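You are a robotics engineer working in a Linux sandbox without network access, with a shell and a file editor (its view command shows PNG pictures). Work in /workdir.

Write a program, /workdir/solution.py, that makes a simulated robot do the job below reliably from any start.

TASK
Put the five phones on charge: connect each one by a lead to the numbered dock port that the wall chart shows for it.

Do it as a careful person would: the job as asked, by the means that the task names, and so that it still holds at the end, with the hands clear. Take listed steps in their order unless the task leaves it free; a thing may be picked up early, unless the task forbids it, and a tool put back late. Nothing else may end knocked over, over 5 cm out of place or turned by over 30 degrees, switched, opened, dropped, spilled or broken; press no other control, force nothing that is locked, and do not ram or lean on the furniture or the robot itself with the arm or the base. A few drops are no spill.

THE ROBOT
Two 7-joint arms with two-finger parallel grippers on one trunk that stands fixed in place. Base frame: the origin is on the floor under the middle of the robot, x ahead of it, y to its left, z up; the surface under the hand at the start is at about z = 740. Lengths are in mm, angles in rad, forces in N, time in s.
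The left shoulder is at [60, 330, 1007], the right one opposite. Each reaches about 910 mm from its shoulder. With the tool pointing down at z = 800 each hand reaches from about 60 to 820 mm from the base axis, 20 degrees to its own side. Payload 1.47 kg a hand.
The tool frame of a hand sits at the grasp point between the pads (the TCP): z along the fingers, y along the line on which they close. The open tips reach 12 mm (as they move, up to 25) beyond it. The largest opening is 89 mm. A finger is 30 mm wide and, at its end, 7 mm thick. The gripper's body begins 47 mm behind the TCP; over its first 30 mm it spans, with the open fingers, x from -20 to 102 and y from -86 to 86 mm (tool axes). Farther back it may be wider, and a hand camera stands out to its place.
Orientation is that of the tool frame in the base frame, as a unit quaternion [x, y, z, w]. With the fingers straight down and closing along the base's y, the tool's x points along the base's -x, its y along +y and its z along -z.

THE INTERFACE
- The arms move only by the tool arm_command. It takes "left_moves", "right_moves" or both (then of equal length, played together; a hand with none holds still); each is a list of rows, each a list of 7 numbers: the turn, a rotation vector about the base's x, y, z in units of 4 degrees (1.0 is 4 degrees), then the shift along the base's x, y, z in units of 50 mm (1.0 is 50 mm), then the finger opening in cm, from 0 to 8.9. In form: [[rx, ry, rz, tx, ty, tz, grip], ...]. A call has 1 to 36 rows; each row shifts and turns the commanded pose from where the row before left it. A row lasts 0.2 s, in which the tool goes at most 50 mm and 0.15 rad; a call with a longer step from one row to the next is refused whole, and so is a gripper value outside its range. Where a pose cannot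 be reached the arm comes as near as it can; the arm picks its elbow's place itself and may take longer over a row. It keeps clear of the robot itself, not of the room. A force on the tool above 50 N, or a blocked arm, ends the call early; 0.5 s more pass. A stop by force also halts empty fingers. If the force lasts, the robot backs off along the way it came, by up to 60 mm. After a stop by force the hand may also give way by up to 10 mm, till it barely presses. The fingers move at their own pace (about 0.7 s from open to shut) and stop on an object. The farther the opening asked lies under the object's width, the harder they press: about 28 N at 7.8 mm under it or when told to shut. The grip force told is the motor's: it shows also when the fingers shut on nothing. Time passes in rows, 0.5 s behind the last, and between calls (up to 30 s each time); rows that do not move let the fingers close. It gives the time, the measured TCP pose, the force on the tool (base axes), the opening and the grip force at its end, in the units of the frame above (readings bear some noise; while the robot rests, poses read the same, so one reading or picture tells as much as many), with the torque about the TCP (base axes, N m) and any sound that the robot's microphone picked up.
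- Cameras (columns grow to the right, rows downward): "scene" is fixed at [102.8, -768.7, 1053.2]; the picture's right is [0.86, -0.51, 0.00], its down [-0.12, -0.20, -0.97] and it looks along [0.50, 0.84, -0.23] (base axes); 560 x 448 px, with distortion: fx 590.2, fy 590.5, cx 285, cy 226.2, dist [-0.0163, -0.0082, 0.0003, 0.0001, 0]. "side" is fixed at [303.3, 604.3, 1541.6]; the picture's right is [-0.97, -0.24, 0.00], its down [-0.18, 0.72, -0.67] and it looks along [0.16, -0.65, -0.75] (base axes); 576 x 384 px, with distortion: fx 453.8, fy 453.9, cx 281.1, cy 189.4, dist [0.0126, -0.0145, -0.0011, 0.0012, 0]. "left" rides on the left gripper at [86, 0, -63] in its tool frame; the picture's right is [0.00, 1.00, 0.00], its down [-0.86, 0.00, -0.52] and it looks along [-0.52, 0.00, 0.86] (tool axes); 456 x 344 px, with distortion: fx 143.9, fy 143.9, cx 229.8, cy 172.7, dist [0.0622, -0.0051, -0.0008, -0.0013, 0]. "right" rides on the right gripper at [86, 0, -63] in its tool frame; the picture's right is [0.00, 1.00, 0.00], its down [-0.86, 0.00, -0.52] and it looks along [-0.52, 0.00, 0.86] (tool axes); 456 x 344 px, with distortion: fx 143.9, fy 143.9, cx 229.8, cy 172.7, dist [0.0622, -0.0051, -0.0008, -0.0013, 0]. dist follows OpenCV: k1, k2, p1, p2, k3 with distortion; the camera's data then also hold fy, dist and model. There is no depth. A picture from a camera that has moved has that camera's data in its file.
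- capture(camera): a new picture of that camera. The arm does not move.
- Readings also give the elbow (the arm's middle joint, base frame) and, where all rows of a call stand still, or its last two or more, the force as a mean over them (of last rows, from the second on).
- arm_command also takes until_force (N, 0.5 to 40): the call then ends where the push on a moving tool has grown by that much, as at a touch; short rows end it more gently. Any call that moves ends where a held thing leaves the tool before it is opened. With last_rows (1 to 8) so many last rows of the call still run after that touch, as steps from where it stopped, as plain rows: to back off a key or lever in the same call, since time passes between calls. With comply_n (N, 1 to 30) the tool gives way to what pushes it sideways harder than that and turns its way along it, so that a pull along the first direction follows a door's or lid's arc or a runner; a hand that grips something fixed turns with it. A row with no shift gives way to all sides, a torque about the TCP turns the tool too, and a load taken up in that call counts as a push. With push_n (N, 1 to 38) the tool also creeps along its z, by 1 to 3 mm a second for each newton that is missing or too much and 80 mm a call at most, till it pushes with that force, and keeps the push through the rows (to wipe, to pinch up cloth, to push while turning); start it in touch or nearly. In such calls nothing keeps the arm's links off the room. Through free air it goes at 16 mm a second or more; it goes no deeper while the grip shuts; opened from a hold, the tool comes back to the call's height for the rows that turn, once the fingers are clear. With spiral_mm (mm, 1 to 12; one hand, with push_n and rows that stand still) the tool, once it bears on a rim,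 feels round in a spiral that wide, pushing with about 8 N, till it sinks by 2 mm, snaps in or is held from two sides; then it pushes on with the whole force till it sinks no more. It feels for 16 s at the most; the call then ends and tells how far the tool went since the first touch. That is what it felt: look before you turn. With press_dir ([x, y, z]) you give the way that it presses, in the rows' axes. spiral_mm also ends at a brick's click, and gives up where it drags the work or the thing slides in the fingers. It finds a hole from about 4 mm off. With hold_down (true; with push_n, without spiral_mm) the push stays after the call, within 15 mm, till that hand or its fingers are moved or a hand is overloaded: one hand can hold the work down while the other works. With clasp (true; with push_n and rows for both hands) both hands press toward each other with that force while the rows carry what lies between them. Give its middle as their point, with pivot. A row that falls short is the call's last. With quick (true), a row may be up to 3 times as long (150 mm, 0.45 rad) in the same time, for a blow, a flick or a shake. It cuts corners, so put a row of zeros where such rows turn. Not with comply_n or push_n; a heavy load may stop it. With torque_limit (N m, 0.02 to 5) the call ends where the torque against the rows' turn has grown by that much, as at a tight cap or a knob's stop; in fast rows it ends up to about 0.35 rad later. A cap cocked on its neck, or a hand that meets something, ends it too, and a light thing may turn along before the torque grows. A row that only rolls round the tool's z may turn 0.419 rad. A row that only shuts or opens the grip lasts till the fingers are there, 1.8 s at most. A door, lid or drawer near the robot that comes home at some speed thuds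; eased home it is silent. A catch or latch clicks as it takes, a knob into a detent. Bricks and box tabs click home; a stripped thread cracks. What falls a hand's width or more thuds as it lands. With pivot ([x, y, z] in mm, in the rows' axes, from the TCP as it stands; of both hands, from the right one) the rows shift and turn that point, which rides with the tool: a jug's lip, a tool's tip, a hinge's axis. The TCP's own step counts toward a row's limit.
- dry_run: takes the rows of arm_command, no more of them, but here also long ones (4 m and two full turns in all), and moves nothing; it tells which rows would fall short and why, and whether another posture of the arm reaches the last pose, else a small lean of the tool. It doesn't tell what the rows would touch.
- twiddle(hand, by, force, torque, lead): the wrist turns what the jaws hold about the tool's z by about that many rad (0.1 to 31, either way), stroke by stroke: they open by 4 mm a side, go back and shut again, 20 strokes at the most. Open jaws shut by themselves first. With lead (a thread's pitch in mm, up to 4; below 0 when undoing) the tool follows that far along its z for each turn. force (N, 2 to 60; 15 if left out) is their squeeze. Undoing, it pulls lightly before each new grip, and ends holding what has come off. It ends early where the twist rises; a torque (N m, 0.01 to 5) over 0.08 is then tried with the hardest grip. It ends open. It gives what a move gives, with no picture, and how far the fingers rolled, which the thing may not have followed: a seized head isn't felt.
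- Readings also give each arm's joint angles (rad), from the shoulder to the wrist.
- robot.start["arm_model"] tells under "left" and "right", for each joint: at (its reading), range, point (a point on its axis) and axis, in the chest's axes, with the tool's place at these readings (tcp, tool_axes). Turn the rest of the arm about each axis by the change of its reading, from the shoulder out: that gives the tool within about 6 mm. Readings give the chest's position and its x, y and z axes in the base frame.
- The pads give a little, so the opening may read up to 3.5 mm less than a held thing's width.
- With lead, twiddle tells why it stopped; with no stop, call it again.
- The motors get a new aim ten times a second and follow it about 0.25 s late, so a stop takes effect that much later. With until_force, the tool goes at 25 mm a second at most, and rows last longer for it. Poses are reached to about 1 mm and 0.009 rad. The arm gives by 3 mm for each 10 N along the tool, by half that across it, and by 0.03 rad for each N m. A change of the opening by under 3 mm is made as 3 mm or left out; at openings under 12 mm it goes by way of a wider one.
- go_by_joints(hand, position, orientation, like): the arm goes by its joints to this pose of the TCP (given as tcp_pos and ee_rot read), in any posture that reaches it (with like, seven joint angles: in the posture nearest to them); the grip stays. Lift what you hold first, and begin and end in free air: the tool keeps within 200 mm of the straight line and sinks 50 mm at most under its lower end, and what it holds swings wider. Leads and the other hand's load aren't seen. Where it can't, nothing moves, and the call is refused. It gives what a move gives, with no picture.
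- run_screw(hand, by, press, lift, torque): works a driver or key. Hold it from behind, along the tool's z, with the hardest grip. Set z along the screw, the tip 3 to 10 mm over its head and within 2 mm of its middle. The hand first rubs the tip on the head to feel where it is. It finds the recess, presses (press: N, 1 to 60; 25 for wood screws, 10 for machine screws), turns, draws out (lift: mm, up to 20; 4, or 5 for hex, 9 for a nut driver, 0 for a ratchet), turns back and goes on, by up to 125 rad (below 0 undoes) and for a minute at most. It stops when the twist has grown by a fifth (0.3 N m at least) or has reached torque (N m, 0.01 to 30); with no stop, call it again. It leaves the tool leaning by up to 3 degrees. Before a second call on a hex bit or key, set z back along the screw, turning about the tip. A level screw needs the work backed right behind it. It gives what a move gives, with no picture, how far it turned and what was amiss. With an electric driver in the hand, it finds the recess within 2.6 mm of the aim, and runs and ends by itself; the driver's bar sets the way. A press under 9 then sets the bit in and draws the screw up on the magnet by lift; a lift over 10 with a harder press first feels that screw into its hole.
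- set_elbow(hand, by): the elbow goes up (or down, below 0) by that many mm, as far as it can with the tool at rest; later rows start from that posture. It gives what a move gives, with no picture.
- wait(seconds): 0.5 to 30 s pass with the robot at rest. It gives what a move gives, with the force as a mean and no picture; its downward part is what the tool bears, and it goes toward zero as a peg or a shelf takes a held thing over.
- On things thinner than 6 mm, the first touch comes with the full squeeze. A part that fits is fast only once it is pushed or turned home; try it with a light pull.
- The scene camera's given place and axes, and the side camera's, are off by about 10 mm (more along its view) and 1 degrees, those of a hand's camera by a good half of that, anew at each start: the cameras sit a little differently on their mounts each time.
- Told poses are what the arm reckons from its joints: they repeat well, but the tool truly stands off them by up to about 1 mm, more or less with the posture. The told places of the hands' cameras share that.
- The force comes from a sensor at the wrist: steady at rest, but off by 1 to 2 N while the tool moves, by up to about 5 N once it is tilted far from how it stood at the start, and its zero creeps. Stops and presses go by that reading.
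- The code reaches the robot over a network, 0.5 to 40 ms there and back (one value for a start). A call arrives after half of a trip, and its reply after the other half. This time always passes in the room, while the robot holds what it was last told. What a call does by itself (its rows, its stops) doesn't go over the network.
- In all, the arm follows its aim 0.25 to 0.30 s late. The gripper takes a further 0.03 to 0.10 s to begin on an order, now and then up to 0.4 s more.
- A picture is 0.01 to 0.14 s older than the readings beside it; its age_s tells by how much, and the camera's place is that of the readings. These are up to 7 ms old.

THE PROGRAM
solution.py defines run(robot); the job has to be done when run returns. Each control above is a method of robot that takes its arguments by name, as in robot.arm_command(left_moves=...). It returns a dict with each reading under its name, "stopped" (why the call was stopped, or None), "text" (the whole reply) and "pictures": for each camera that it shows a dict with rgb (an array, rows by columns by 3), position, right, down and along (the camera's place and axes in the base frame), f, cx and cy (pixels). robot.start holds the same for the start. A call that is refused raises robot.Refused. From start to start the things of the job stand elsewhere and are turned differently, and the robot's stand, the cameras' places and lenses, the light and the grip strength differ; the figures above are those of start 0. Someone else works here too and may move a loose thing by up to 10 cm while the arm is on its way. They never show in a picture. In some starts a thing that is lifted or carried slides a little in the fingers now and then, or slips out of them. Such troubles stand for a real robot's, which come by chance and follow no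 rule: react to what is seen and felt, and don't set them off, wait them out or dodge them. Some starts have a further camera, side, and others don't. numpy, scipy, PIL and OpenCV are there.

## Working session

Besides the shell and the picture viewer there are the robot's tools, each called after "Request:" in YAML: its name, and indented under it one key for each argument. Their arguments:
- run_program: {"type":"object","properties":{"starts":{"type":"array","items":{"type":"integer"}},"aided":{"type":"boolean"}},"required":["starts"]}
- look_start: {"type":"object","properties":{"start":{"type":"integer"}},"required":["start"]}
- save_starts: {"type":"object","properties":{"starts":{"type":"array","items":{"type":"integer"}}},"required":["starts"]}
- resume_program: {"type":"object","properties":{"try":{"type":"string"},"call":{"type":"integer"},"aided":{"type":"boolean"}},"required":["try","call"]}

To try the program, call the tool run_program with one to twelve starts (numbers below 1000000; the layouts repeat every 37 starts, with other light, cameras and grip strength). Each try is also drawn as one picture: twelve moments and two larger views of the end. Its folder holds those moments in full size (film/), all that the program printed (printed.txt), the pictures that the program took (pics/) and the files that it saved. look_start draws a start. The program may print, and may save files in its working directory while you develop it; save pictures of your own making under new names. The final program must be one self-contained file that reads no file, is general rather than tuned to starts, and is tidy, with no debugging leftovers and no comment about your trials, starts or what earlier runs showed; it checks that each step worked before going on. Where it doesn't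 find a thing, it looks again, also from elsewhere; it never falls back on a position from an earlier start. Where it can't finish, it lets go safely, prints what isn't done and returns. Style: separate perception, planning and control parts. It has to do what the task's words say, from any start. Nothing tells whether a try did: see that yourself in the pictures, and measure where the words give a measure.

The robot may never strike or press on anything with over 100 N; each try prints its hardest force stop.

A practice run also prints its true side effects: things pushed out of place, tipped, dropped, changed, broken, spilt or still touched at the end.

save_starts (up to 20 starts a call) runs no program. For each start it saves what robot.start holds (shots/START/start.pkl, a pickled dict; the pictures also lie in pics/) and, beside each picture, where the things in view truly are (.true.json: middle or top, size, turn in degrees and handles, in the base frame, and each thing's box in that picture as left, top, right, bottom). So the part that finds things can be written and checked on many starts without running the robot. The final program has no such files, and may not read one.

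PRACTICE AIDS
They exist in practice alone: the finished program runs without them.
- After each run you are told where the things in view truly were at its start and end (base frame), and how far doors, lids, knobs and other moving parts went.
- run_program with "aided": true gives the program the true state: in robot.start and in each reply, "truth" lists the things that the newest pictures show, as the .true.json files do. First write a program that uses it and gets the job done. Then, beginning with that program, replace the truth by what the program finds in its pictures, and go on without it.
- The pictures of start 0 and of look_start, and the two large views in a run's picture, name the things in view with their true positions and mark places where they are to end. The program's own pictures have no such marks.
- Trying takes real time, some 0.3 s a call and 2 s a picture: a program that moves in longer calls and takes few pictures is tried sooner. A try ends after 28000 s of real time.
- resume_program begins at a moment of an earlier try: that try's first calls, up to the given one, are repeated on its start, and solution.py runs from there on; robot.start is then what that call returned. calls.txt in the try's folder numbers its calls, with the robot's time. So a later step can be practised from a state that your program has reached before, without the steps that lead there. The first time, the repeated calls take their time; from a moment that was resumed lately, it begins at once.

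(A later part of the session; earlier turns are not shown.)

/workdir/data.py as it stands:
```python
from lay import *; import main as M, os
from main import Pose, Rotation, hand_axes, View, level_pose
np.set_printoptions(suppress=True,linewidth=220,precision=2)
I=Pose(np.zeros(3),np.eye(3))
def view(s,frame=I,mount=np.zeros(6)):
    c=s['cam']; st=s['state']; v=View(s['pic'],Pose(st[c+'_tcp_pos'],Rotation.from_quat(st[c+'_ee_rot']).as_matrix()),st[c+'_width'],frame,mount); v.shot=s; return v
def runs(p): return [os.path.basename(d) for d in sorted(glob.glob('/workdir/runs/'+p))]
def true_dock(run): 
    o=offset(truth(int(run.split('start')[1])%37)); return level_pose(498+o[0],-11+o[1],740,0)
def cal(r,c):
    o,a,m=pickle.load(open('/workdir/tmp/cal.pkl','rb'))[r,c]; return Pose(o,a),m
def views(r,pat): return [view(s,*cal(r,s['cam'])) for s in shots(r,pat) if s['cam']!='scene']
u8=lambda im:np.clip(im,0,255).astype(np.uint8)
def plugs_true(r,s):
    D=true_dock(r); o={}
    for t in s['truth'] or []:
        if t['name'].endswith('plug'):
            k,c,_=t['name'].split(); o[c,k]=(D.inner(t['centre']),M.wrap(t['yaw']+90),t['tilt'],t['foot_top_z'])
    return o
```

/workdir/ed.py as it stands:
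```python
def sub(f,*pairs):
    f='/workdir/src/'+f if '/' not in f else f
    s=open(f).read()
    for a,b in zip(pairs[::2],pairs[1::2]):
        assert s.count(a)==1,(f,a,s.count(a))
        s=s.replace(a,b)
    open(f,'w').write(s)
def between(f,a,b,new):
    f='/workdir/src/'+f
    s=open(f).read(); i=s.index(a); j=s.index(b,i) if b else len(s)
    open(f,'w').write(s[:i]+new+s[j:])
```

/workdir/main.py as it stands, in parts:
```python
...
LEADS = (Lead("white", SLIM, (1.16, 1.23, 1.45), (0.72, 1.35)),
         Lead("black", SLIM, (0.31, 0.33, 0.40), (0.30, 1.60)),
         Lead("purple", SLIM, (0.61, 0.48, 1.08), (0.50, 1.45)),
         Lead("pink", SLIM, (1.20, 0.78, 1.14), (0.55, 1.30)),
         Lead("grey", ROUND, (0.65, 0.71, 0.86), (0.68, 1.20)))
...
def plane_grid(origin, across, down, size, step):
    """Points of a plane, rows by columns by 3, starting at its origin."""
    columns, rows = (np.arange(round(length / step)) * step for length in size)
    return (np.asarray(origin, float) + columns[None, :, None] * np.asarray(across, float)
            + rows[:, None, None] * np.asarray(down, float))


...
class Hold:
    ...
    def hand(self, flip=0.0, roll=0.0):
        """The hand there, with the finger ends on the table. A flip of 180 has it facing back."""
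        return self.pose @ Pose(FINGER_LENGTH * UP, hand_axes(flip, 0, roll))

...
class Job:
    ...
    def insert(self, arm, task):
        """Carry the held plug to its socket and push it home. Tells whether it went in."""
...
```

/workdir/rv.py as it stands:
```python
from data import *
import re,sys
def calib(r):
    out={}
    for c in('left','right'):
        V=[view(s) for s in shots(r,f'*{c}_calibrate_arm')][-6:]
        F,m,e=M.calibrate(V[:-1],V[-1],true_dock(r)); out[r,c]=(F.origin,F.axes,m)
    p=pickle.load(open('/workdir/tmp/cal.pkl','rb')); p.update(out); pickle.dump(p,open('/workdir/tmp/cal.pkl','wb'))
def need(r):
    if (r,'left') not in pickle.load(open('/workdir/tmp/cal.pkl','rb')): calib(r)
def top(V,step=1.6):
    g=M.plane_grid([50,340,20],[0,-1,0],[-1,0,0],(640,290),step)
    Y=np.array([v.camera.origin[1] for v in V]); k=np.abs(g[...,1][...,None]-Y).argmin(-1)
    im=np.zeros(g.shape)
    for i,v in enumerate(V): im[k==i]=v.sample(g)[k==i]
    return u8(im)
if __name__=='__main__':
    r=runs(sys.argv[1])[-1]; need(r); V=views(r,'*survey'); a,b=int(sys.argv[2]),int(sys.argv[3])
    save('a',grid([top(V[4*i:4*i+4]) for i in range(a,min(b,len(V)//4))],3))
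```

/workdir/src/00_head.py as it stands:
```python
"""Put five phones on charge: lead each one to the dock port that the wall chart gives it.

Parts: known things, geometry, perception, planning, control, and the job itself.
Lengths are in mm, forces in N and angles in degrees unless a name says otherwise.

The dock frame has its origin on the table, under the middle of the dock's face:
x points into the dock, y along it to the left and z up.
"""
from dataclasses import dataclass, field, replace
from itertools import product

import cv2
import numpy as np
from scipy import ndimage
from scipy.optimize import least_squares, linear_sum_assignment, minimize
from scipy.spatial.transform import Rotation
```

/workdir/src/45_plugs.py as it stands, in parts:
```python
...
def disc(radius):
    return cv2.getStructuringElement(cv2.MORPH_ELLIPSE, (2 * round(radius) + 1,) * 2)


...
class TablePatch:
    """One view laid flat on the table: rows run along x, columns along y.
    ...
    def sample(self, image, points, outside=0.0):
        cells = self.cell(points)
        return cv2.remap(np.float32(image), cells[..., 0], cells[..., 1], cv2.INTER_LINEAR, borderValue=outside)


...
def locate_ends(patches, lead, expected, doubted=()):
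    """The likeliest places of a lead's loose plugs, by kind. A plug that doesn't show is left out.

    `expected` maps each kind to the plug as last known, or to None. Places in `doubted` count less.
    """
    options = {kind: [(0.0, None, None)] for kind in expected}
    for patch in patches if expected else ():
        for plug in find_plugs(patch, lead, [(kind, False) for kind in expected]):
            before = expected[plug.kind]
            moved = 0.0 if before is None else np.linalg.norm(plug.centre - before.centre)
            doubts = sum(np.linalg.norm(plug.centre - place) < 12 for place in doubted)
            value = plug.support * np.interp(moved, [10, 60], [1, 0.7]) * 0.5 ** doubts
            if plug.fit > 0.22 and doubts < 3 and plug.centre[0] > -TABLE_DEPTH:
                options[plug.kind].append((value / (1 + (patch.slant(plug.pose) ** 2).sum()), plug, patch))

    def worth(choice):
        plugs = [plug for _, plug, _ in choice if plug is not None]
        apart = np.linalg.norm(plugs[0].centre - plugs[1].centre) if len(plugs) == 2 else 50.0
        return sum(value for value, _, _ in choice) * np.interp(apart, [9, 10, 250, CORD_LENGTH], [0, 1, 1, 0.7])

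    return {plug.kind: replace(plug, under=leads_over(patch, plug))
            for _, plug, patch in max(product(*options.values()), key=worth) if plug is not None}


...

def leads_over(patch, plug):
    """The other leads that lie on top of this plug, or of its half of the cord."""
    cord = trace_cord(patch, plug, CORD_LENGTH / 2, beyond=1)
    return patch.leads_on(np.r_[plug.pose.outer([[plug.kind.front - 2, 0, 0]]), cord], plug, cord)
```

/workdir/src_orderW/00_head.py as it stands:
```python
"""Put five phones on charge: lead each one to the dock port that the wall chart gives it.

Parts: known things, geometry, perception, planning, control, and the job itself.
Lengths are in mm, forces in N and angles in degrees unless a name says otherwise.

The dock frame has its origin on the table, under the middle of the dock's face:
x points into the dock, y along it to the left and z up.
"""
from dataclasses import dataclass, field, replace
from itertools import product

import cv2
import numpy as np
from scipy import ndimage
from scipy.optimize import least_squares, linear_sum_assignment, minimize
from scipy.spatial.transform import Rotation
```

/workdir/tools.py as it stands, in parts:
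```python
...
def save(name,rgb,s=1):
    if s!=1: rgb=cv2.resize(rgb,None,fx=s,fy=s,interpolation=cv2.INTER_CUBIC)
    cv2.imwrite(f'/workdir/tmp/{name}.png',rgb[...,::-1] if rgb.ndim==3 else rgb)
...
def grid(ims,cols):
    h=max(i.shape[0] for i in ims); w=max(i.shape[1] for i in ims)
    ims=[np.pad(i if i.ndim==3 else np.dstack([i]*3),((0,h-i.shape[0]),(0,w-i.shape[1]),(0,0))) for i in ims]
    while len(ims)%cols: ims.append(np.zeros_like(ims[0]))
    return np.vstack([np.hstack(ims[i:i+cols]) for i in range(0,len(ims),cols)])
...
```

Request:
run_program:
  starts: [80,88,101,108,105,95,84,100,96,94]
  aided: true

```text
start 80: the program ran to its end; ended at 72 s after 57 calls; force stops 0; side effects: none; picture: runs/019_start80/film.png
truly, at the start (base frame, mm): white charging lead middle [308.0, 212.0, 742.0]; wide white plug middle [420.0, 248.0, 744.0], turned -86.0 degrees; slim white plug middle [424.0, 194.0, 744.0], turned -86.0 degrees; black charging lead middle [273.0, 111.0, 742.0]; wide black plug middle [389.0, 132.0, 744.0], turned -93.0 degrees; slim black plug middle [386.0, 78.0, 744.0], turned -93.0 degrees; purple charging lead middle [324.0, 50.0, 742.0]; wide purple plug middle [446.0, 57.0, 744.0], turned -114.0 degrees; slim purple plug middle [425.0, 7.0, 744.0], turned -114.0 degrees; pink charging lead middle [277.0, -140.0, 743.0]; wide pink plug middle [386.0, -79.0, 744.0], turned -69.0 degrees; slim pink plug middle [386.0, -134.0, 744.0], turned -70.0 degrees; grey charging lead middle [252.0, -208.0, 743.0]; wide grey plug middle [363.0, -180.0, 744.0], turned -92.0 degrees; round grey plug middle [373.0, -234.0, 744.0], turned -90.0 degrees; red cased phone middle [582.0, 145.0, 789.0], turned -90.0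 degrees
truly, at the end (base frame, mm): white charging lead middle [308.0, 212.0, 742.0]; wide white plug middle [420.0, 248.0, 744.0], turned -86.0 degrees; slim white plug middle [424.0, 194.0, 744.0], turned -86.0 degrees; black charging lead middle [273.0, 111.0, 742.0]; wide black plug middle [389.0, 132.0, 744.0], turned -93.0 degrees; slim black plug middle [386.0, 78.0, 744.0], turned -93.0 degrees; purple charging lead middle [324.0, 50.0, 742.0]; wide purple plug middle [446.0, 57.0, 744.0], turned -114.0 degrees; slim purple plug middle [425.0, 7.0, 744.0], turned -114.0 degrees; pink charging lead middle [277.0, -140.0, 743.0]; wide pink plug middle [386.0, -79.0, 744.0], turned -69.0 degrees; slim pink plug middle [386.0, -134.0, 744.0], turned -70.0 degrees; grey charging lead middle [252.0, -208.0, 743.0]; wide grey plug middle [363.0, -180.0, 744.0], turned -92.0 degrees; round grey plug middle [373.0, -234.0, 744.0], turned -90.0 degrees; yellow cased phone middle [560.0, -167.0, 789.0], turned -90.0 degrees

start 88: the program ran to its end; ended at 73 s after 57 calls; force stops 0; side effects: none; picture: runs/019_start88/film.png
truly, at the start (base frame, mm): white charging lead middle [382.0, 127.0, 742.0]; wide white plug middle [498.0, 142.0, 744.0], turned -96.0 degrees; slim white plug middle [493.0, 89.0, 744.0], turned -96.0 degrees; black charging lead middle [444.0, 42.0, 742.0]; wide black plug middle [557.0, 86.0, 744.0], turned -91.0 degrees; slim black plug middle [557.0, 32.0, 744.0], turned -91.0 degrees; purple charging lead middle [384.0, -64.0, 742.0]; wide purple plug middle [502.0, -68.0, 744.0], turned -105.0 degrees; slim purple plug middle [488.0, -120.0, 744.0], turned -105.0 degrees; pink charging lead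 middle [442.0, -172.0, 742.0]; wide pink plug middle [550.0, -116.0, 744.0], turned -92.0 degrees; slim pink plug middle [549.0, -170.0, 744.0], turned -92.0 degrees; grey charging lead middle [391.0, -383.0, 741.0]; wide grey plug middle [475.0, -301.0, 744.0], turned -59.0 degrees; round grey plug middle [507.0, -345.0, 744.0], turned -59.0 degrees; screen spray middle [362.0, 217.0, 793.0], turned -90.0 degrees
truly, at the end (base frame, mm): white charging lead middle [382.0, 127.0, 742.0]; wide white plug middle [498.0, 142.0, 744.0], turned -96.0 degrees; slim white plug middle [493.0, 89.0, 744.0], turned -96.0 degrees; black charging lead middle [444.0, 42.0, 742.0]; wide black plug middle [557.0, 86.0, 744.0], turned -91.0 degrees; slim black plug middle [557.0, 32.0, 744.0], turned -91.0 degrees; purple charging lead middle [384.0, -64.0, 742.0]; wide purple plug middle [502.0, -68.0, 744.0], turned -105.0 degrees; slim purple plug middle [488.0, -120.0, 744.0], turned -105.0 degrees; pink charging lead middle [442.0, -172.0, 742.0]; wide pink plug middle [550.0, -116.0, 744.0], turned -92.0 degrees; slim pink plug middle [549.0, -170.0, 744.0], turned -92.0 degrees; grey charging lead middle [391.0, -383.0, 741.0]; wide grey plug middle [475.0, -301.0, 744.0], turned -59.0 degrees; round grey plug middle [507.0, -345.0, 744.0], turned -59.0 degrees; yellow cased phone middle [660.0, -267.0, 789.0], turned -90.0 degrees

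start 101: the program ran to its end; ended at 74 s after 57 calls; force stops 0; side effects: none; picture: runs/019_start101/film.png
truly, at the start (base frame, mm): white charging lead middle [376.0, 148.0, 743.0]; wide white plug middle [453.0, 238.0, 744.0], turned -54.0 degrees; slim white plug middle [483.0, 193.0, 744.0], turned -54.0 degrees; black charging lead middle [349.0, 65.0, 743.0]; wide black plug middle [436.0, 144.0, 745.0], turned -61.0 degrees; slim black plug middle [461.0, 97.0, 744.0], turned -62.0 degrees; purple charging lead middle [363.0, -12.0, 742.0]; wide purple plug middle [474.0, 28.0, 744.0], turned -84.0 degrees; slim purple plug middle [480.0, -26.0, 744.0], turned -84.0 degrees; pink charging lead middle [363.0, -165.0, 742.0]; wide pink plug middle [447.0, -83.0, 744.0], turned -62.0 degrees; slim pink plug middle [475.0, -129.0, 744.0], turned -56.0 degrees; grey charging lead middle [285.0, -205.0, 742.0]; wide grey plug middle [395.0, -165.0, 744.0], turned -79.0 degrees; round grey plug middle [406.0, -209.0, 744.0], turned -76.0 degrees; screen spray middle [312.0, 317.0, 793.0], turned -90.0 degrees
truly, at the end (base frame, mm): white charging lead middle [376.0, 148.0, 743.0]; wide white plug middle [453.0, 238.0, 744.0], turned -54.0 degrees; slim white plug middle [483.0, 193.0, 744.0], turned -54.0 degrees; black charging lead middle [349.0, 65.0, 743.0]; wide black plug middle [436.0, 144.0, 745.0], turned -61.0 degrees; slim black plug middle [461.0, 97.0, 744.0], turned -62.0 degrees; purple charging lead middle [363.0, -12.0, 742.0]; wide purple plug middle [474.0, 28.0, 744.0], turned -84.0 degrees; slim purple plug middle [480.0, -26.0, 744.0], turned -84.0 degrees; pink charging lead middle [363.0, -165.0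, 742.0]; wide pink plug middle [447.0, -83.0, 744.0], turned -62.0 degrees; slim pink plug middle [475.0, -129.0, 744.0], turned -56.0 degrees; grey charging lead middle [285.0, -205.0, 742.0]; wide grey plug middle [395.0, -165.0, 744.0], turned -79.0 degrees; round grey plug middle [406.0, -209.0, 744.0], turned -76.0 degrees; swab tube middle [312.0, 483.0, 780.0], turned -90.0 degrees

start 108: the program ran to its end; ended at 74 s after 57 calls; force stops 0; side effects: none; picture: runs/019_start108/film.png
truly, at the start (base frame, mm): white charging lead middle [323.0, 271.0, 742.0]; wide white plug middle [445.0, 278.0, 744.0], turned -113.0 degrees; slim white plug middle [424.0, 228.0, 744.0], turned -113.0 degrees; black charging lead middle [300.0, 160.0, 742.0]; wide black plug middle [417.0, 145.0, 744.0], turned -110.0 degrees; slim black plug middle [398.0, 95.0, 744.0], turned -110.0 degrees; purple charging lead middle [333.0, 14.0, 742.0]; wide purple plug middle [446.0, 46.0, 744.0], turned -87.0 degrees; slim purple plug middle [448.0, -8.0, 744.0], turned -87.0 degrees; pink charging lead middle [259.0, -25.0, 743.0]; wide pink plug middle [371.0, 10.0, 744.0], turned -86.0 degrees; slim pink plug middle [375.0, -44.0, 744.0], turned -86.0 degrees; grey charging lead middle [338.0, -274.0, 742.0]; wide grey plug middle [423.0, -192.0, 744.0], turned -59.0 degrees; round grey plug middle [454.0, -236.0, 744.0], turned -59.0 degrees; yellow cased phone middle [560.0, -167.0, 789.0], turned -90.0 degrees
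truly, at the end (base frame, mm): white charging lead middle [323.0, 271.0, 742.0]; wide white plug middle [445.0, 278.0, 744.0], turned -113.0 degrees; slim white plug middle [424.0, 228.0, 744.0], turned -113.0 degrees; black charging lead middle [300.0, 160.0, 742.0]; wide black plug middle [417.0, 145.0, 744.0], turned -110.0 degrees; slim black plug middle [398.0, 95.0, 744.0], turned -110.0 degrees; purple charging lead middle [333.0, 14.0, 742.0]; wide purple plug middle [446.0, 46.0, 744.0], turned -87.0 degrees; slim purple plug middle [448.0, -8.0, 744.0], turned -87.0 degrees; pink charging lead middle [259.0, -25.0, 743.0]; wide pink plug middle [371.0, 10.0, 744.0], turned -86.0 degrees; slim pink plug middle [375.0, -44.0, 744.0], turned -86.0 degrees; grey charging lead middle [338.0, -274.0, 742.0]; wide grey plug middle [423.0, -192.0, 744.0], turned -59.0 degrees; round grey plug middle [454.0, -236.0, 744.0], turned -59.0 degrees; yellow cased phone middle [560.0, -167.0, 789.0], turned -90.0 degrees

start 105: the program ran to its end; ended at 74 s after 57 calls; force stops 0; side effects: none; picture: runs/019_start105/film.png
truly, at the start (base frame, mm): white charging lead middle [251.0, 120.0, 742.0]; wide white plug middle [344.0, 190.0, 744.0], turned -66.0 degrees; slim white plug middle [366.0, 141.0, 744.0], turned -66.0 degrees; black charging lead middle [322.0, 44.0, 742.0]; wide black plug middle [425.0, 117.0, 744.0], turned -60.0 degrees; slim black plug middle [426.0, 62.0, 744.0], turned -58.0 degrees; purple charging lead middle [337.0, -30.0, 742.0]; wide purple plug middle [448.0, 1.0, 744.0], turned -85.0 degrees; slim purple plug middle [454.0, -52.0, 744.0], turned -87.0 degrees; pink charging lead middle [255.0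, -57.0, 743.0]; wide pink plug middle [376.0, -40.0, 744.0], turned -93.0 degrees; slim pink plug middle [360.0, -101.0, 744.0], turned -96.0 degrees; grey charging lead middle [303.0, -227.0, 742.0]; wide grey plug middle [420.0, -210.0, 744.0], turned -95.0 degrees; round grey plug middle [419.0, -264.0, 744.0], turned -95.0 degrees; blue cased phone middle [582.0, 199.0, 789.0], turned -90.0 degrees
truly, at the end (base frame, mm): white charging lead middle [251.0, 120.0, 742.0]; wide white plug middle [344.0, 190.0, 744.0], turned -66.0 degrees; slim white plug middle [366.0, 141.0, 744.0], turned -66.0 degrees; black charging lead middle [322.0, 44.0, 742.0]; wide black plug middle [425.0, 117.0, 744.0], turned -60.0 degrees; slim black plug middle [426.0, 62.0, 744.0], turned -58.0 degrees; purple charging lead middle [337.0, -30.0, 742.0]; wide purple plug middle [448.0, 1.0, 744.0], turned -85.0 degrees; slim purple plug middle [454.0, -52.0, 744.0], turned -87.0 degrees; pink charging lead middle [255.0, -57.0, 743.0]; wide pink plug middle [376.0, -40.0, 744.0], turned -93.0 degrees; slim pink plug middle [360.0, -101.0, 744.0], turned -96.0 degrees; grey charging lead middle [303.0, -227.0, 742.0]; wide grey plug middle [420.0, -210.0, 744.0], turned -95.0 degrees; round grey plug middle [419.0, -264.0, 744.0], turned -95.0 degrees; yellow cased phone middle [560.0, -217.0, 789.0], turned -90.0 degrees

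start 95: the program ran to its end; ended at 75 s after 57 calls; force stops 0; side effects: none; picture: runs/019_start95/film.png
truly, at the start (base frame, mm): white charging lead middle [347.0, 225.0, 742.0]; wide white plug middle [465.0, 228.0, 744.0], turned -102.0 degrees; slim white plug middle [454.0, 175.0, 744.0], turned -102.0 degrees; black charging lead middle [438.0, 142.0, 743.0]; wide black plug middle [527.0, 213.0, 744.0], turned -61.0 degrees; slim black plug middle [553.0, 166.0, 744.0], turned -61.0 degrees; purple charging lead middle [433.0, 28.0, 743.0]; wide purple plug middle [518.0, 109.0, 744.0], turned -58.0 degrees; slim purple plug middle [545.0, 64.0, 744.0], turned -63.0 degrees; pink charging lead middle [397.0, -32.0, 743.0]; wide pink plug middle [513.0, -21.0, 745.0], turned -94.0 degrees; slim pink plug middle [507.0, -74.0, 744.0], turned -99.0 degrees; grey charging lead middle [398.0, -231.0, 742.0]; wide grey plug middle [485.0, -152.0, 744.0], turned -61.0 degrees; round grey plug middle [515.0, -197.0, 744.0], turned -61.0 degrees; screen spray middle [362.0, 367.0, 793.0], turned -90.0 degrees
truly, at the end (base frame, mm): white charging lead middle [347.0, 225.0, 742.0]; wide white plug middle [465.0, 228.0, 744.0], turned -102.0 degrees; slim white plug middle [454.0, 175.0, 744.0], turned -102.0 degrees; black charging lead middle [438.0, 142.0, 743.0]; wide black plug middle [527.0, 213.0, 744.0], turned -61.0 degrees; slim black plug middle [553.0, 166.0, 744.0], turned -61.0 degrees; purple charging lead middle [433.0, 28.0, 743.0]; wide purple plug middle [518.0, 109.0, 744.0], turned -58.0 degrees; slim purple plug middle [545.0, 64.0, 744.0], turned -63.0 degrees; pink charging lead middle [397.0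, -32.0, 743.0]; wide pink plug middle [513.0, -21.0, 745.0], turned -94.0 degrees; slim pink plug middle [507.0, -74.0, 744.0], turned -99.0 degrees; grey charging lead middle [398.0, -231.0, 742.0]; wide grey plug middle [485.0, -152.0, 744.0], turned -61.0 degrees; round grey plug middle [515.0, -197.0, 744.0], turned -61.0 degrees; swab tube middle [362.0, 533.0, 780.0], turned -90.0 degrees

start 84: the program ran to its end; ended at 75 s after 57 calls; force stops 0; side effects: none; picture: runs/019_start84/film.png
truly, at the start (base frame, mm): white charging lead middle [348.0, 118.0, 743.0]; wide white plug middle [463.0, 141.0, 745.0], turned -91.0 degrees; slim white plug middle [461.0, 92.0, 744.0], turned -91.0 degrees; black charging lead middle [416.0, 121.0, 743.0]; wide black plug middle [530.0, 96.0, 744.0], turned -113.0 degrees; slim black plug middle [508.0, 46.0, 744.0], turned -115.0 degrees; purple charging lead middle [436.0, -43.0, 743.0]; wide purple plug middle [536.0, -15.0, 744.0], turned -68.0 degrees; slim purple plug middle [556.0, -65.0, 744.0], turned -68.0 degrees; pink charging lead middle [367.0, -84.0, 742.0]; wide pink plug middle [473.0, -31.0, 744.0], turned -77.0 degrees; slim pink plug middle [485.0, -84.0, 744.0], turned -77.0 degrees; grey charging lead middle [371.0, -303.0, 742.0]; wide grey plug middle [445.0, -212.0, 744.0], turned -53.0 degrees; round grey plug middle [482.0, -253.0, 744.0], turned -53.0 degrees; screen spray middle [362.0, 267.0, 793.0], turned -90.0 degrees
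truly, at the end (base frame, mm): white charging lead middle [348.0, 118.0, 743.0]; wide white plug middle [463.0, 141.0, 745.0], turned -91.0 degrees; slim white plug middle [461.0, 92.0, 744.0], turned -91.0 degrees; black charging lead middle [416.0, 121.0, 743.0]; wide black plug middle [530.0, 96.0, 744.0], turned -113.0 degrees; slim black plug middle [508.0, 46.0, 744.0], turned -115.0 degrees; purple charging lead middle [436.0, -43.0, 743.0]; wide purple plug middle [536.0, -15.0, 744.0], turned -68.0 degrees; slim purple plug middle [556.0, -65.0, 744.0], turned -68.0 degrees; pink charging lead middle [367.0, -84.0, 742.0]; wide pink plug middle [473.0, -31.0, 744.0], turned -77.0 degrees; slim pink plug middle [485.0, -84.0, 744.0], turned -77.0 degrees; grey charging lead middle [371.0, -303.0, 742.0]; wide grey plug middle [445.0, -212.0, 744.0], turned -53.0 degrees; round grey plug middle [482.0, -253.0, 744.0], turned -53.0 degrees; yellow cased phone middle [660.0, -217.0, 789.0], turned -90.0 degrees

start 100: the program ran to its end; ended at 73 s after 57 calls; force stops 0; side effects: none; picture: runs/019_start100/film.png
truly, at the start (base frame, mm): white charging lead middle [259.0, 96.0, 742.0]; wide white plug middle [372.0, 129.0, 744.0], turned -87.0 degrees; slim white plug middle [375.0, 75.0, 744.0], turned -87.0 degrees; black charging lead middle [252.0, -88.0, 742.0]; wide black plug middle [370.0, -87.0, 744.0], turned -103.0 degrees; slim black plug middle [358.0, -140.0, 744.0], turned -103.0 degrees; purple charging lead middle [333.0, -108.0, 745.0]; wide purple plug middle [437.0, -57.0, 744.0], turned -77.0 degrees; slim purple plug middle [449.0, -110.0, 744.0], turned -77.0 degrees; pink charging lead middle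 [327.0, -212.0, 743.0]; wide pink plug middle [439.0, -175.0, 744.0], turned -86.0 degrees; slim pink plug middle [443.0, -229.0, 744.0], turned -86.0 degrees; grey charging lead middle [265.0, -239.0, 742.0]; wide grey plug middle [379.0, -209.0, 744.0], turned -89.0 degrees; round grey plug middle [385.0, -263.0, 744.0], turned -89.0 degrees; yellow cased phone middle [560.0, -267.0, 789.0], turned -90.0 degrees
truly, at the end (base frame, mm): white charging lead middle [259.0, 96.0, 742.0]; wide white plug middle [372.0, 129.0, 744.0], turned -87.0 degrees; slim white plug middle [375.0, 75.0, 744.0], turned -87.0 degrees; black charging lead middle [252.0, -88.0, 742.0]; wide black plug middle [370.0, -87.0, 744.0], turned -103.0 degrees; slim black plug middle [358.0, -140.0, 744.0], turned -103.0 degrees; purple charging lead middle [333.0, -108.0, 745.0]; wide purple plug middle [437.0, -57.0, 744.0], turned -77.0 degrees; slim purple plug middle [449.0, -110.0, 744.0], turned -77.0 degrees; pink charging lead middle [327.0, -212.0, 743.0]; wide pink plug middle [439.0, -175.0, 744.0], turned -86.0 degrees; slim pink plug middle [443.0, -229.0, 744.0], turned -86.0 degrees; grey charging lead middle [265.0, -239.0, 742.0]; wide grey plug middle [379.0, -209.0, 744.0], turned -89.0 degrees; round grey plug middle [385.0, -263.0, 744.0], turned -89.0 degrees; yellow cased phone middle [560.0, -267.0, 789.0], turned -90.0 degrees

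start 96: the program ran to its end; ended at 73 s after 57 calls; force stops 0; side effects: none; picture: runs/019_start96/film.png
truly, at the start (base frame, mm): white charging lead middle [259.0, 320.0, 742.0]; wide white plug middle [378.0, 318.0, 744.0], turned -109.0 degrees; slim white plug middle [361.0, 267.0, 744.0], turned -109.0 degrees; black charging lead middle [342.0, 132.0, 742.0]; wide black plug middle [429.0, 213.0, 744.0], turned -60.0 degrees; slim black plug middle [455.0, 165.0, 744.0], turned -62.0 degrees; purple charging lead middle [318.0, 100.0, 744.0]; wide purple plug middle [434.0, 118.0, 745.0], turned -93.0 degrees; slim purple plug middle [430.0, 65.0, 744.0], turned -95.0 degrees; pink charging lead middle [304.0, -55.0, 742.0]; wide pink plug middle [413.0, -30.0, 744.0], turned -81.0 degrees; slim pink plug middle [422.0, -83.0, 744.0], turned -81.0 degrees; grey charging lead middle [263.0, -160.0, 742.0]; wide grey plug middle [363.0, -98.0, 744.0], turned -71.0 degrees; round grey plug middle [384.0, -147.0, 744.0], turned -71.0 degrees; red cased phone middle [582.0, 195.0, 789.0], turned -90.0 degrees
truly, at the end (base frame, mm): white charging lead middle [259.0, 320.0, 742.0]; wide white plug middle [378.0, 318.0, 744.0], turned -109.0 degrees; slim white plug middle [361.0, 267.0, 744.0], turned -109.0 degrees; black charging lead middle [342.0, 132.0, 742.0]; wide black plug middle [429.0, 213.0, 744.0], turned -60.0 degrees; slim black plug middle [455.0, 165.0, 744.0], turned -62.0 degrees; purple charging lead middle [318.0, 100.0, 744.0]; wide purple plug middle [434.0, 118.0, 745.0], turned -93.0 degrees; slim purple plug middle [430.0, 65.0, 744.0], turned -95.0 degrees; pink charging lead middle [304.0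, -55.0, 742.0]; wide pink plug middle [413.0, -30.0, 744.0], turned -81.0 degrees; slim pink plug middle [422.0, -83.0, 744.0], turned -81.0 degrees; grey charging lead middle [263.0, -160.0, 742.0]; wide grey plug middle [363.0, -98.0, 744.0], turned -71.0 degrees; round grey plug middle [384.0, -147.0, 744.0], turned -71.0 degrees; yellow cased phone middle [560.0, -117.0, 789.0], turned -90.0 degrees

start 94: the program ran to its end; ended at 72 s after 57 calls; force stops 0; side effects: none; picture: runs/019_start94/film.png
truly, at the start (base frame, mm): white charging lead middle [312.0, 206.0, 742.0]; wide white plug middle [400.0, 283.0, 744.0], turned -62.0 degrees; slim white plug middle [426.0, 236.0, 744.0], turned -62.0 degrees; black charging lead middle [340.0, 65.0, 742.0]; wide black plug middle [414.0, 155.0, 744.0], turned -54.0 degrees; slim black plug middle [447.0, 112.0, 744.0], turned -53.0 degrees; purple charging lead middle [281.0, 26.0, 743.0]; wide purple plug middle [398.0, 37.0, 745.0], turned -98.0 degrees; slim purple plug middle [391.0, -17.0, 744.0], turned -97.0 degrees; pink charging lead middle [294.0, -97.0, 742.0]; wide pink plug middle [405.0, -56.0, 744.0], turned -83.0 degrees; slim pink plug middle [412.0, -110.0, 744.0], turned -83.0 degrees; grey charging lead middle [276.0, -191.0, 742.0]; wide grey plug middle [394.0, -195.0, 744.0], turned -105.0 degrees; round grey plug middle [383.0, -248.0, 744.0], turned -105.0 degrees; blue cased phone middle [582.0, 249.0, 789.0], turned -90.0 degrees
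truly, at the end (base frame, mm): white charging lead middle [312.0, 206.0, 742.0]; wide white plug middle [400.0, 283.0, 744.0], turned -62.0 degrees; slim white plug middle [426.0, 236.0, 744.0], turned -62.0 degrees; black charging lead middle [340.0, 65.0, 742.0]; wide black plug middle [414.0, 155.0, 744.0], turned -54.0 degrees; slim black plug middle [447.0, 112.0, 744.0], turned -53.0 degrees; purple charging lead middle [281.0, 26.0, 743.0]; wide purple plug middle [398.0, 37.0, 745.0], turned -98.0 degrees; slim purple plug middle [391.0, -17.0, 744.0], turned -97.0 degrees; pink charging lead middle [294.0, -97.0, 742.0]; wide pink plug middle [405.0, -56.0, 744.0], turned -83.0 degrees; slim pink plug middle [412.0, -110.0, 744.0], turned -83.0 degrees; grey charging lead middle [276.0, -191.0, 742.0]; wide grey plug middle [394.0, -195.0, 744.0], turned -105.0 degrees; round grey plug middle [383.0, -248.0, 744.0], turned -105.0 degrees; yellow cased phone middle [560.0, -167.0, 789.0], turned -90.0 degrees
```

```bash
cd /workdir && cat > e1.py <<'EOF'
from ed import *
between('45_plugs.py','def leads_over(',None,'''def stacking(patch):
    """The pairs of leads (upper, lower) that are seen to cross: the upper one cuts the lower one in two."""
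    reach = disc(2.5 / patch.step)
    grown = {lead: cv2.dilate(np.uint16(parts), reach) for lead, parts in patch.plain.items()}
    pairs = set()
    for upper, lower in permutations(LEADS, 2):
        apart = np.bincount(patch.plain[lower][grown[upper] == 0], minlength=grown[lower].max() + 1) * patch.step ** 2
        contacts, count = ndimage.label((grown[upper] > 0) & (grown[lower] > 0) & (apart[grown[lower]] > 25))
        for contact in range(1, count + 1):
            near = cv2.dilate(np.uint8(contacts == contact), disc(8 / patch.step)) > 0
            stretch = grown[upper] == np.bincount(grown[upper][contacts == contact]).argmax()
            if len(np.unique(grown[lower][near & stretch & (contacts > 0)])) > 1:
                pairs.add((upper, lower))
    return pairs
''')
sub('45_plugs.py','''    return {plug.kind: replace(plug, under=leads_over(patch, plug))
            for _, plug, patch in max(product(*options.values()), key=worth) if plug is not None}''',
'''    return {plug.kind: plug for _, plug, _ in max(product(*options.values()), key=worth) if plug is not None}''')
sub('00_head.py','import product','import permutations, product')
EOF
python e1.py; python mk.py; cat > t_under.py <<'EOF'
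from rv import *
import collections,time
ims=[]
for r in [x for a in sys.argv[1:] for x in runs(a)]:
    need(r); V=views(r,'*survey')[:8]
    P=[M.TablePatch(v,(-280,v.hand.origin[1]-150),(0,v.hand.origin[1]+150),.8) for v in V]
    t=time.time()
    C=collections.Counter(f'{u.name[:2]}/{l.name[:2]}' for p in P for u,l in M.stacking(p))
    out=' '.join(f'{k}{n}' for k,n in sorted(C.items())); n=int(r.split('start')[1])%37; print(n,out,round(time.time()-t,1))
    g=M.plane_grid([-10,340,3],[0,-1,0],[-1,0,0],(640,300),1.)
    Y=np.array([v.camera.origin[:2]-[20,0] for v in V]); k=np.linalg.norm(g[...,None,:2]-Y,axis=-1).argmin(-1)
    im=np.zeros(g.shape)
    for i,v in enumerate(V): im[k==i]=v.sample(g)[k==i]
    im=u8(im); cv2.putText(im,f'{n} {out}',(4,16),0,.5,(255,0,0),2); ims.append(im)
save('a',grid(ims[:6],2)); save('b',grid(ims[6:] or ims,2))
EOF
python t_under.py '019*'
```

```text
26 gr/wh1 pu/bl4 wh/bl1 0.4
27 bl/gr1 bl/pi2 bl/wh2 gr/pi2 gr/wh2 wh/bl3 0.5
31 gr/pu1 gr/wh1 pi/pu4 0.4
34 pi/pu2 0.4
6 gr/wh2 pi/bl1 0.4
10 bl/wh1 gr/pu2 gr/wh1 pu/pi3 wh/bl3 wh/pu2 0.5
14 gr/bl1 gr/pi1 pu/pi1 0.3
20 pu/bl4 0.3
21 bl/gr1 bl/wh3 pi/pu4 pu/pi2 0.4
22 gr/bl1 pu/bl4 wh/pi1 0.4
```

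View /workdir/tmp/a.png

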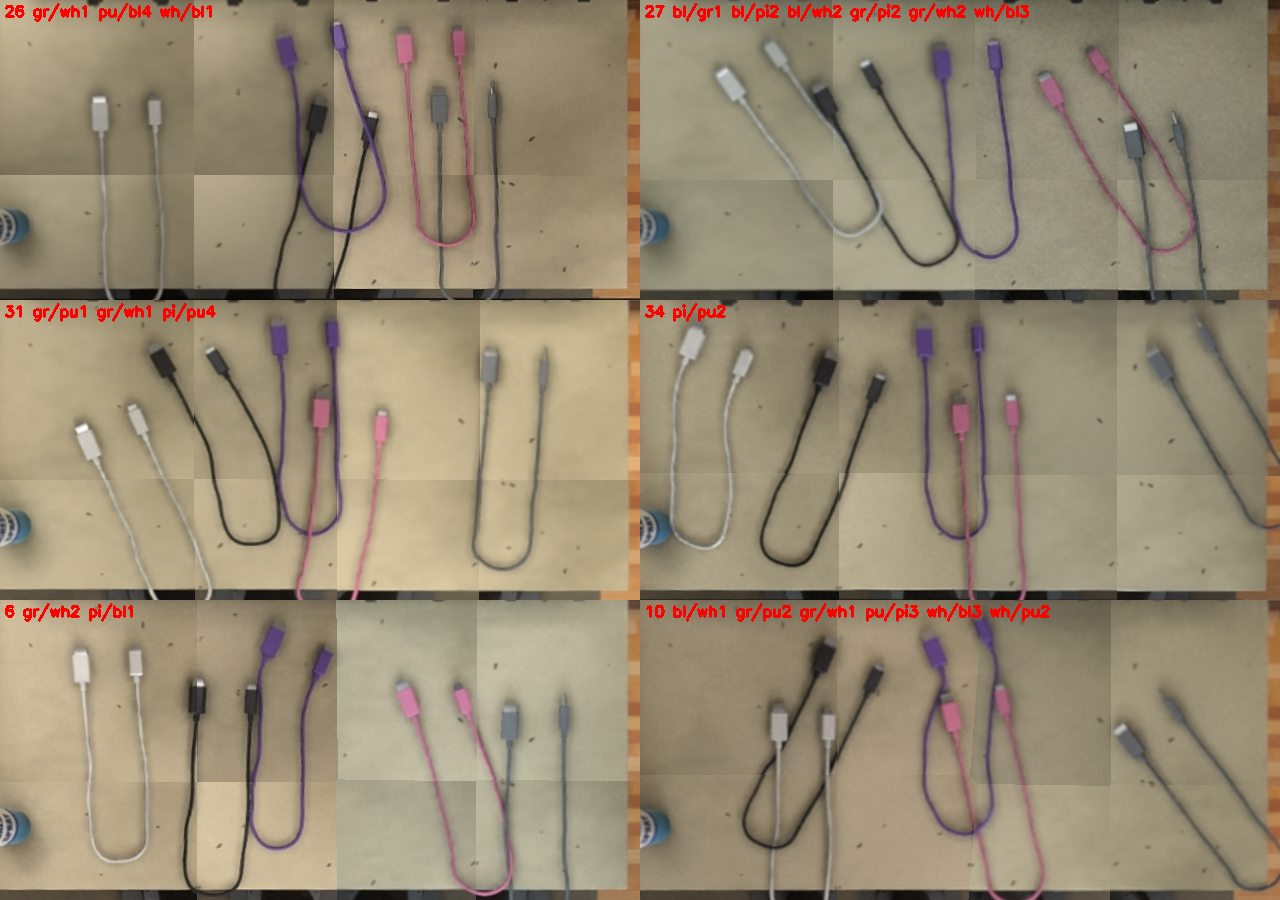

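View /workdir/tmp/b.png

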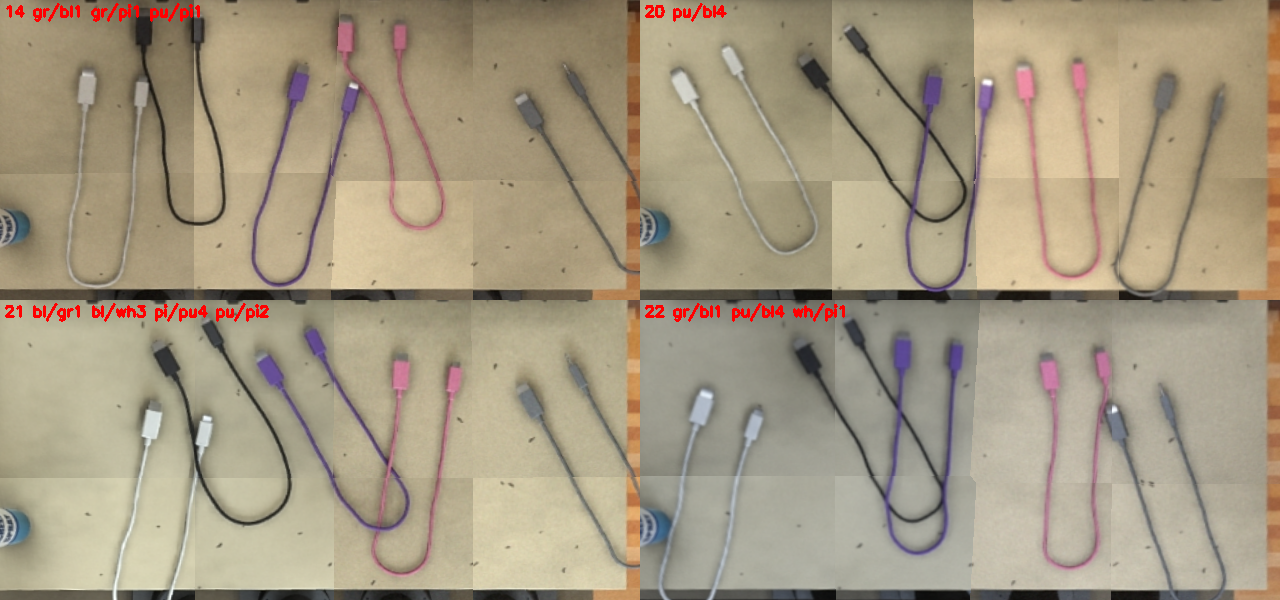

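```bash
cd /workdir && cat > t_pl.py <<'EOF'
from rv import *
COL=dict(white=(255,255,255),black=(0,0,0),purple=(130,0,255),pink=(255,80,160),grey=(0,200,0))
ims=[]
for a in sys.argv[1:]:
    r,i=a.split(','); v=views(r,'*survey')[int(i)]
    p=M.TablePatch(v,(-280,v.hand.origin[1]-150),(0,v.hand.origin[1]+150),.8)
    im=np.full(p.taken.shape+(3,),170,np.uint8); im[~p.known]=90; im[p.taken]=(255,255,0)
    for l in M.LEADS: im[p.plain[l]>0]=COL[l.name]
    ims.append(np.ascontiguousarray(im[::-1,::-1])); cv2.putText(ims[-1],' '.join(f'{u.name[:2]}/{l.name[:2]}' for u,l in M.stacking(p)),(4,16),0,.5,(255,0,0),2)
save('a',grid(ims,3))
EOF
python - <<'EOF'
import sys; sys.path.insert(0,'/workdir')
from rv import *
print([v.hand.origin[:2].round() for v in views('019_start100','*survey')])
EOF
python t_pl.py 019_start100,4 019_start100,5 019_start100,7 019_start101,6 019_start101,7 019_start101,4
```

```text
[array([-40., -65.]), array([ -41., -206.]), array([-40.,  75.]), array([-40., 215.]), array([-160.,  215.]), array([-160.,   75.]), array([-160.,  -65.]), array([-160., -205.])]
```

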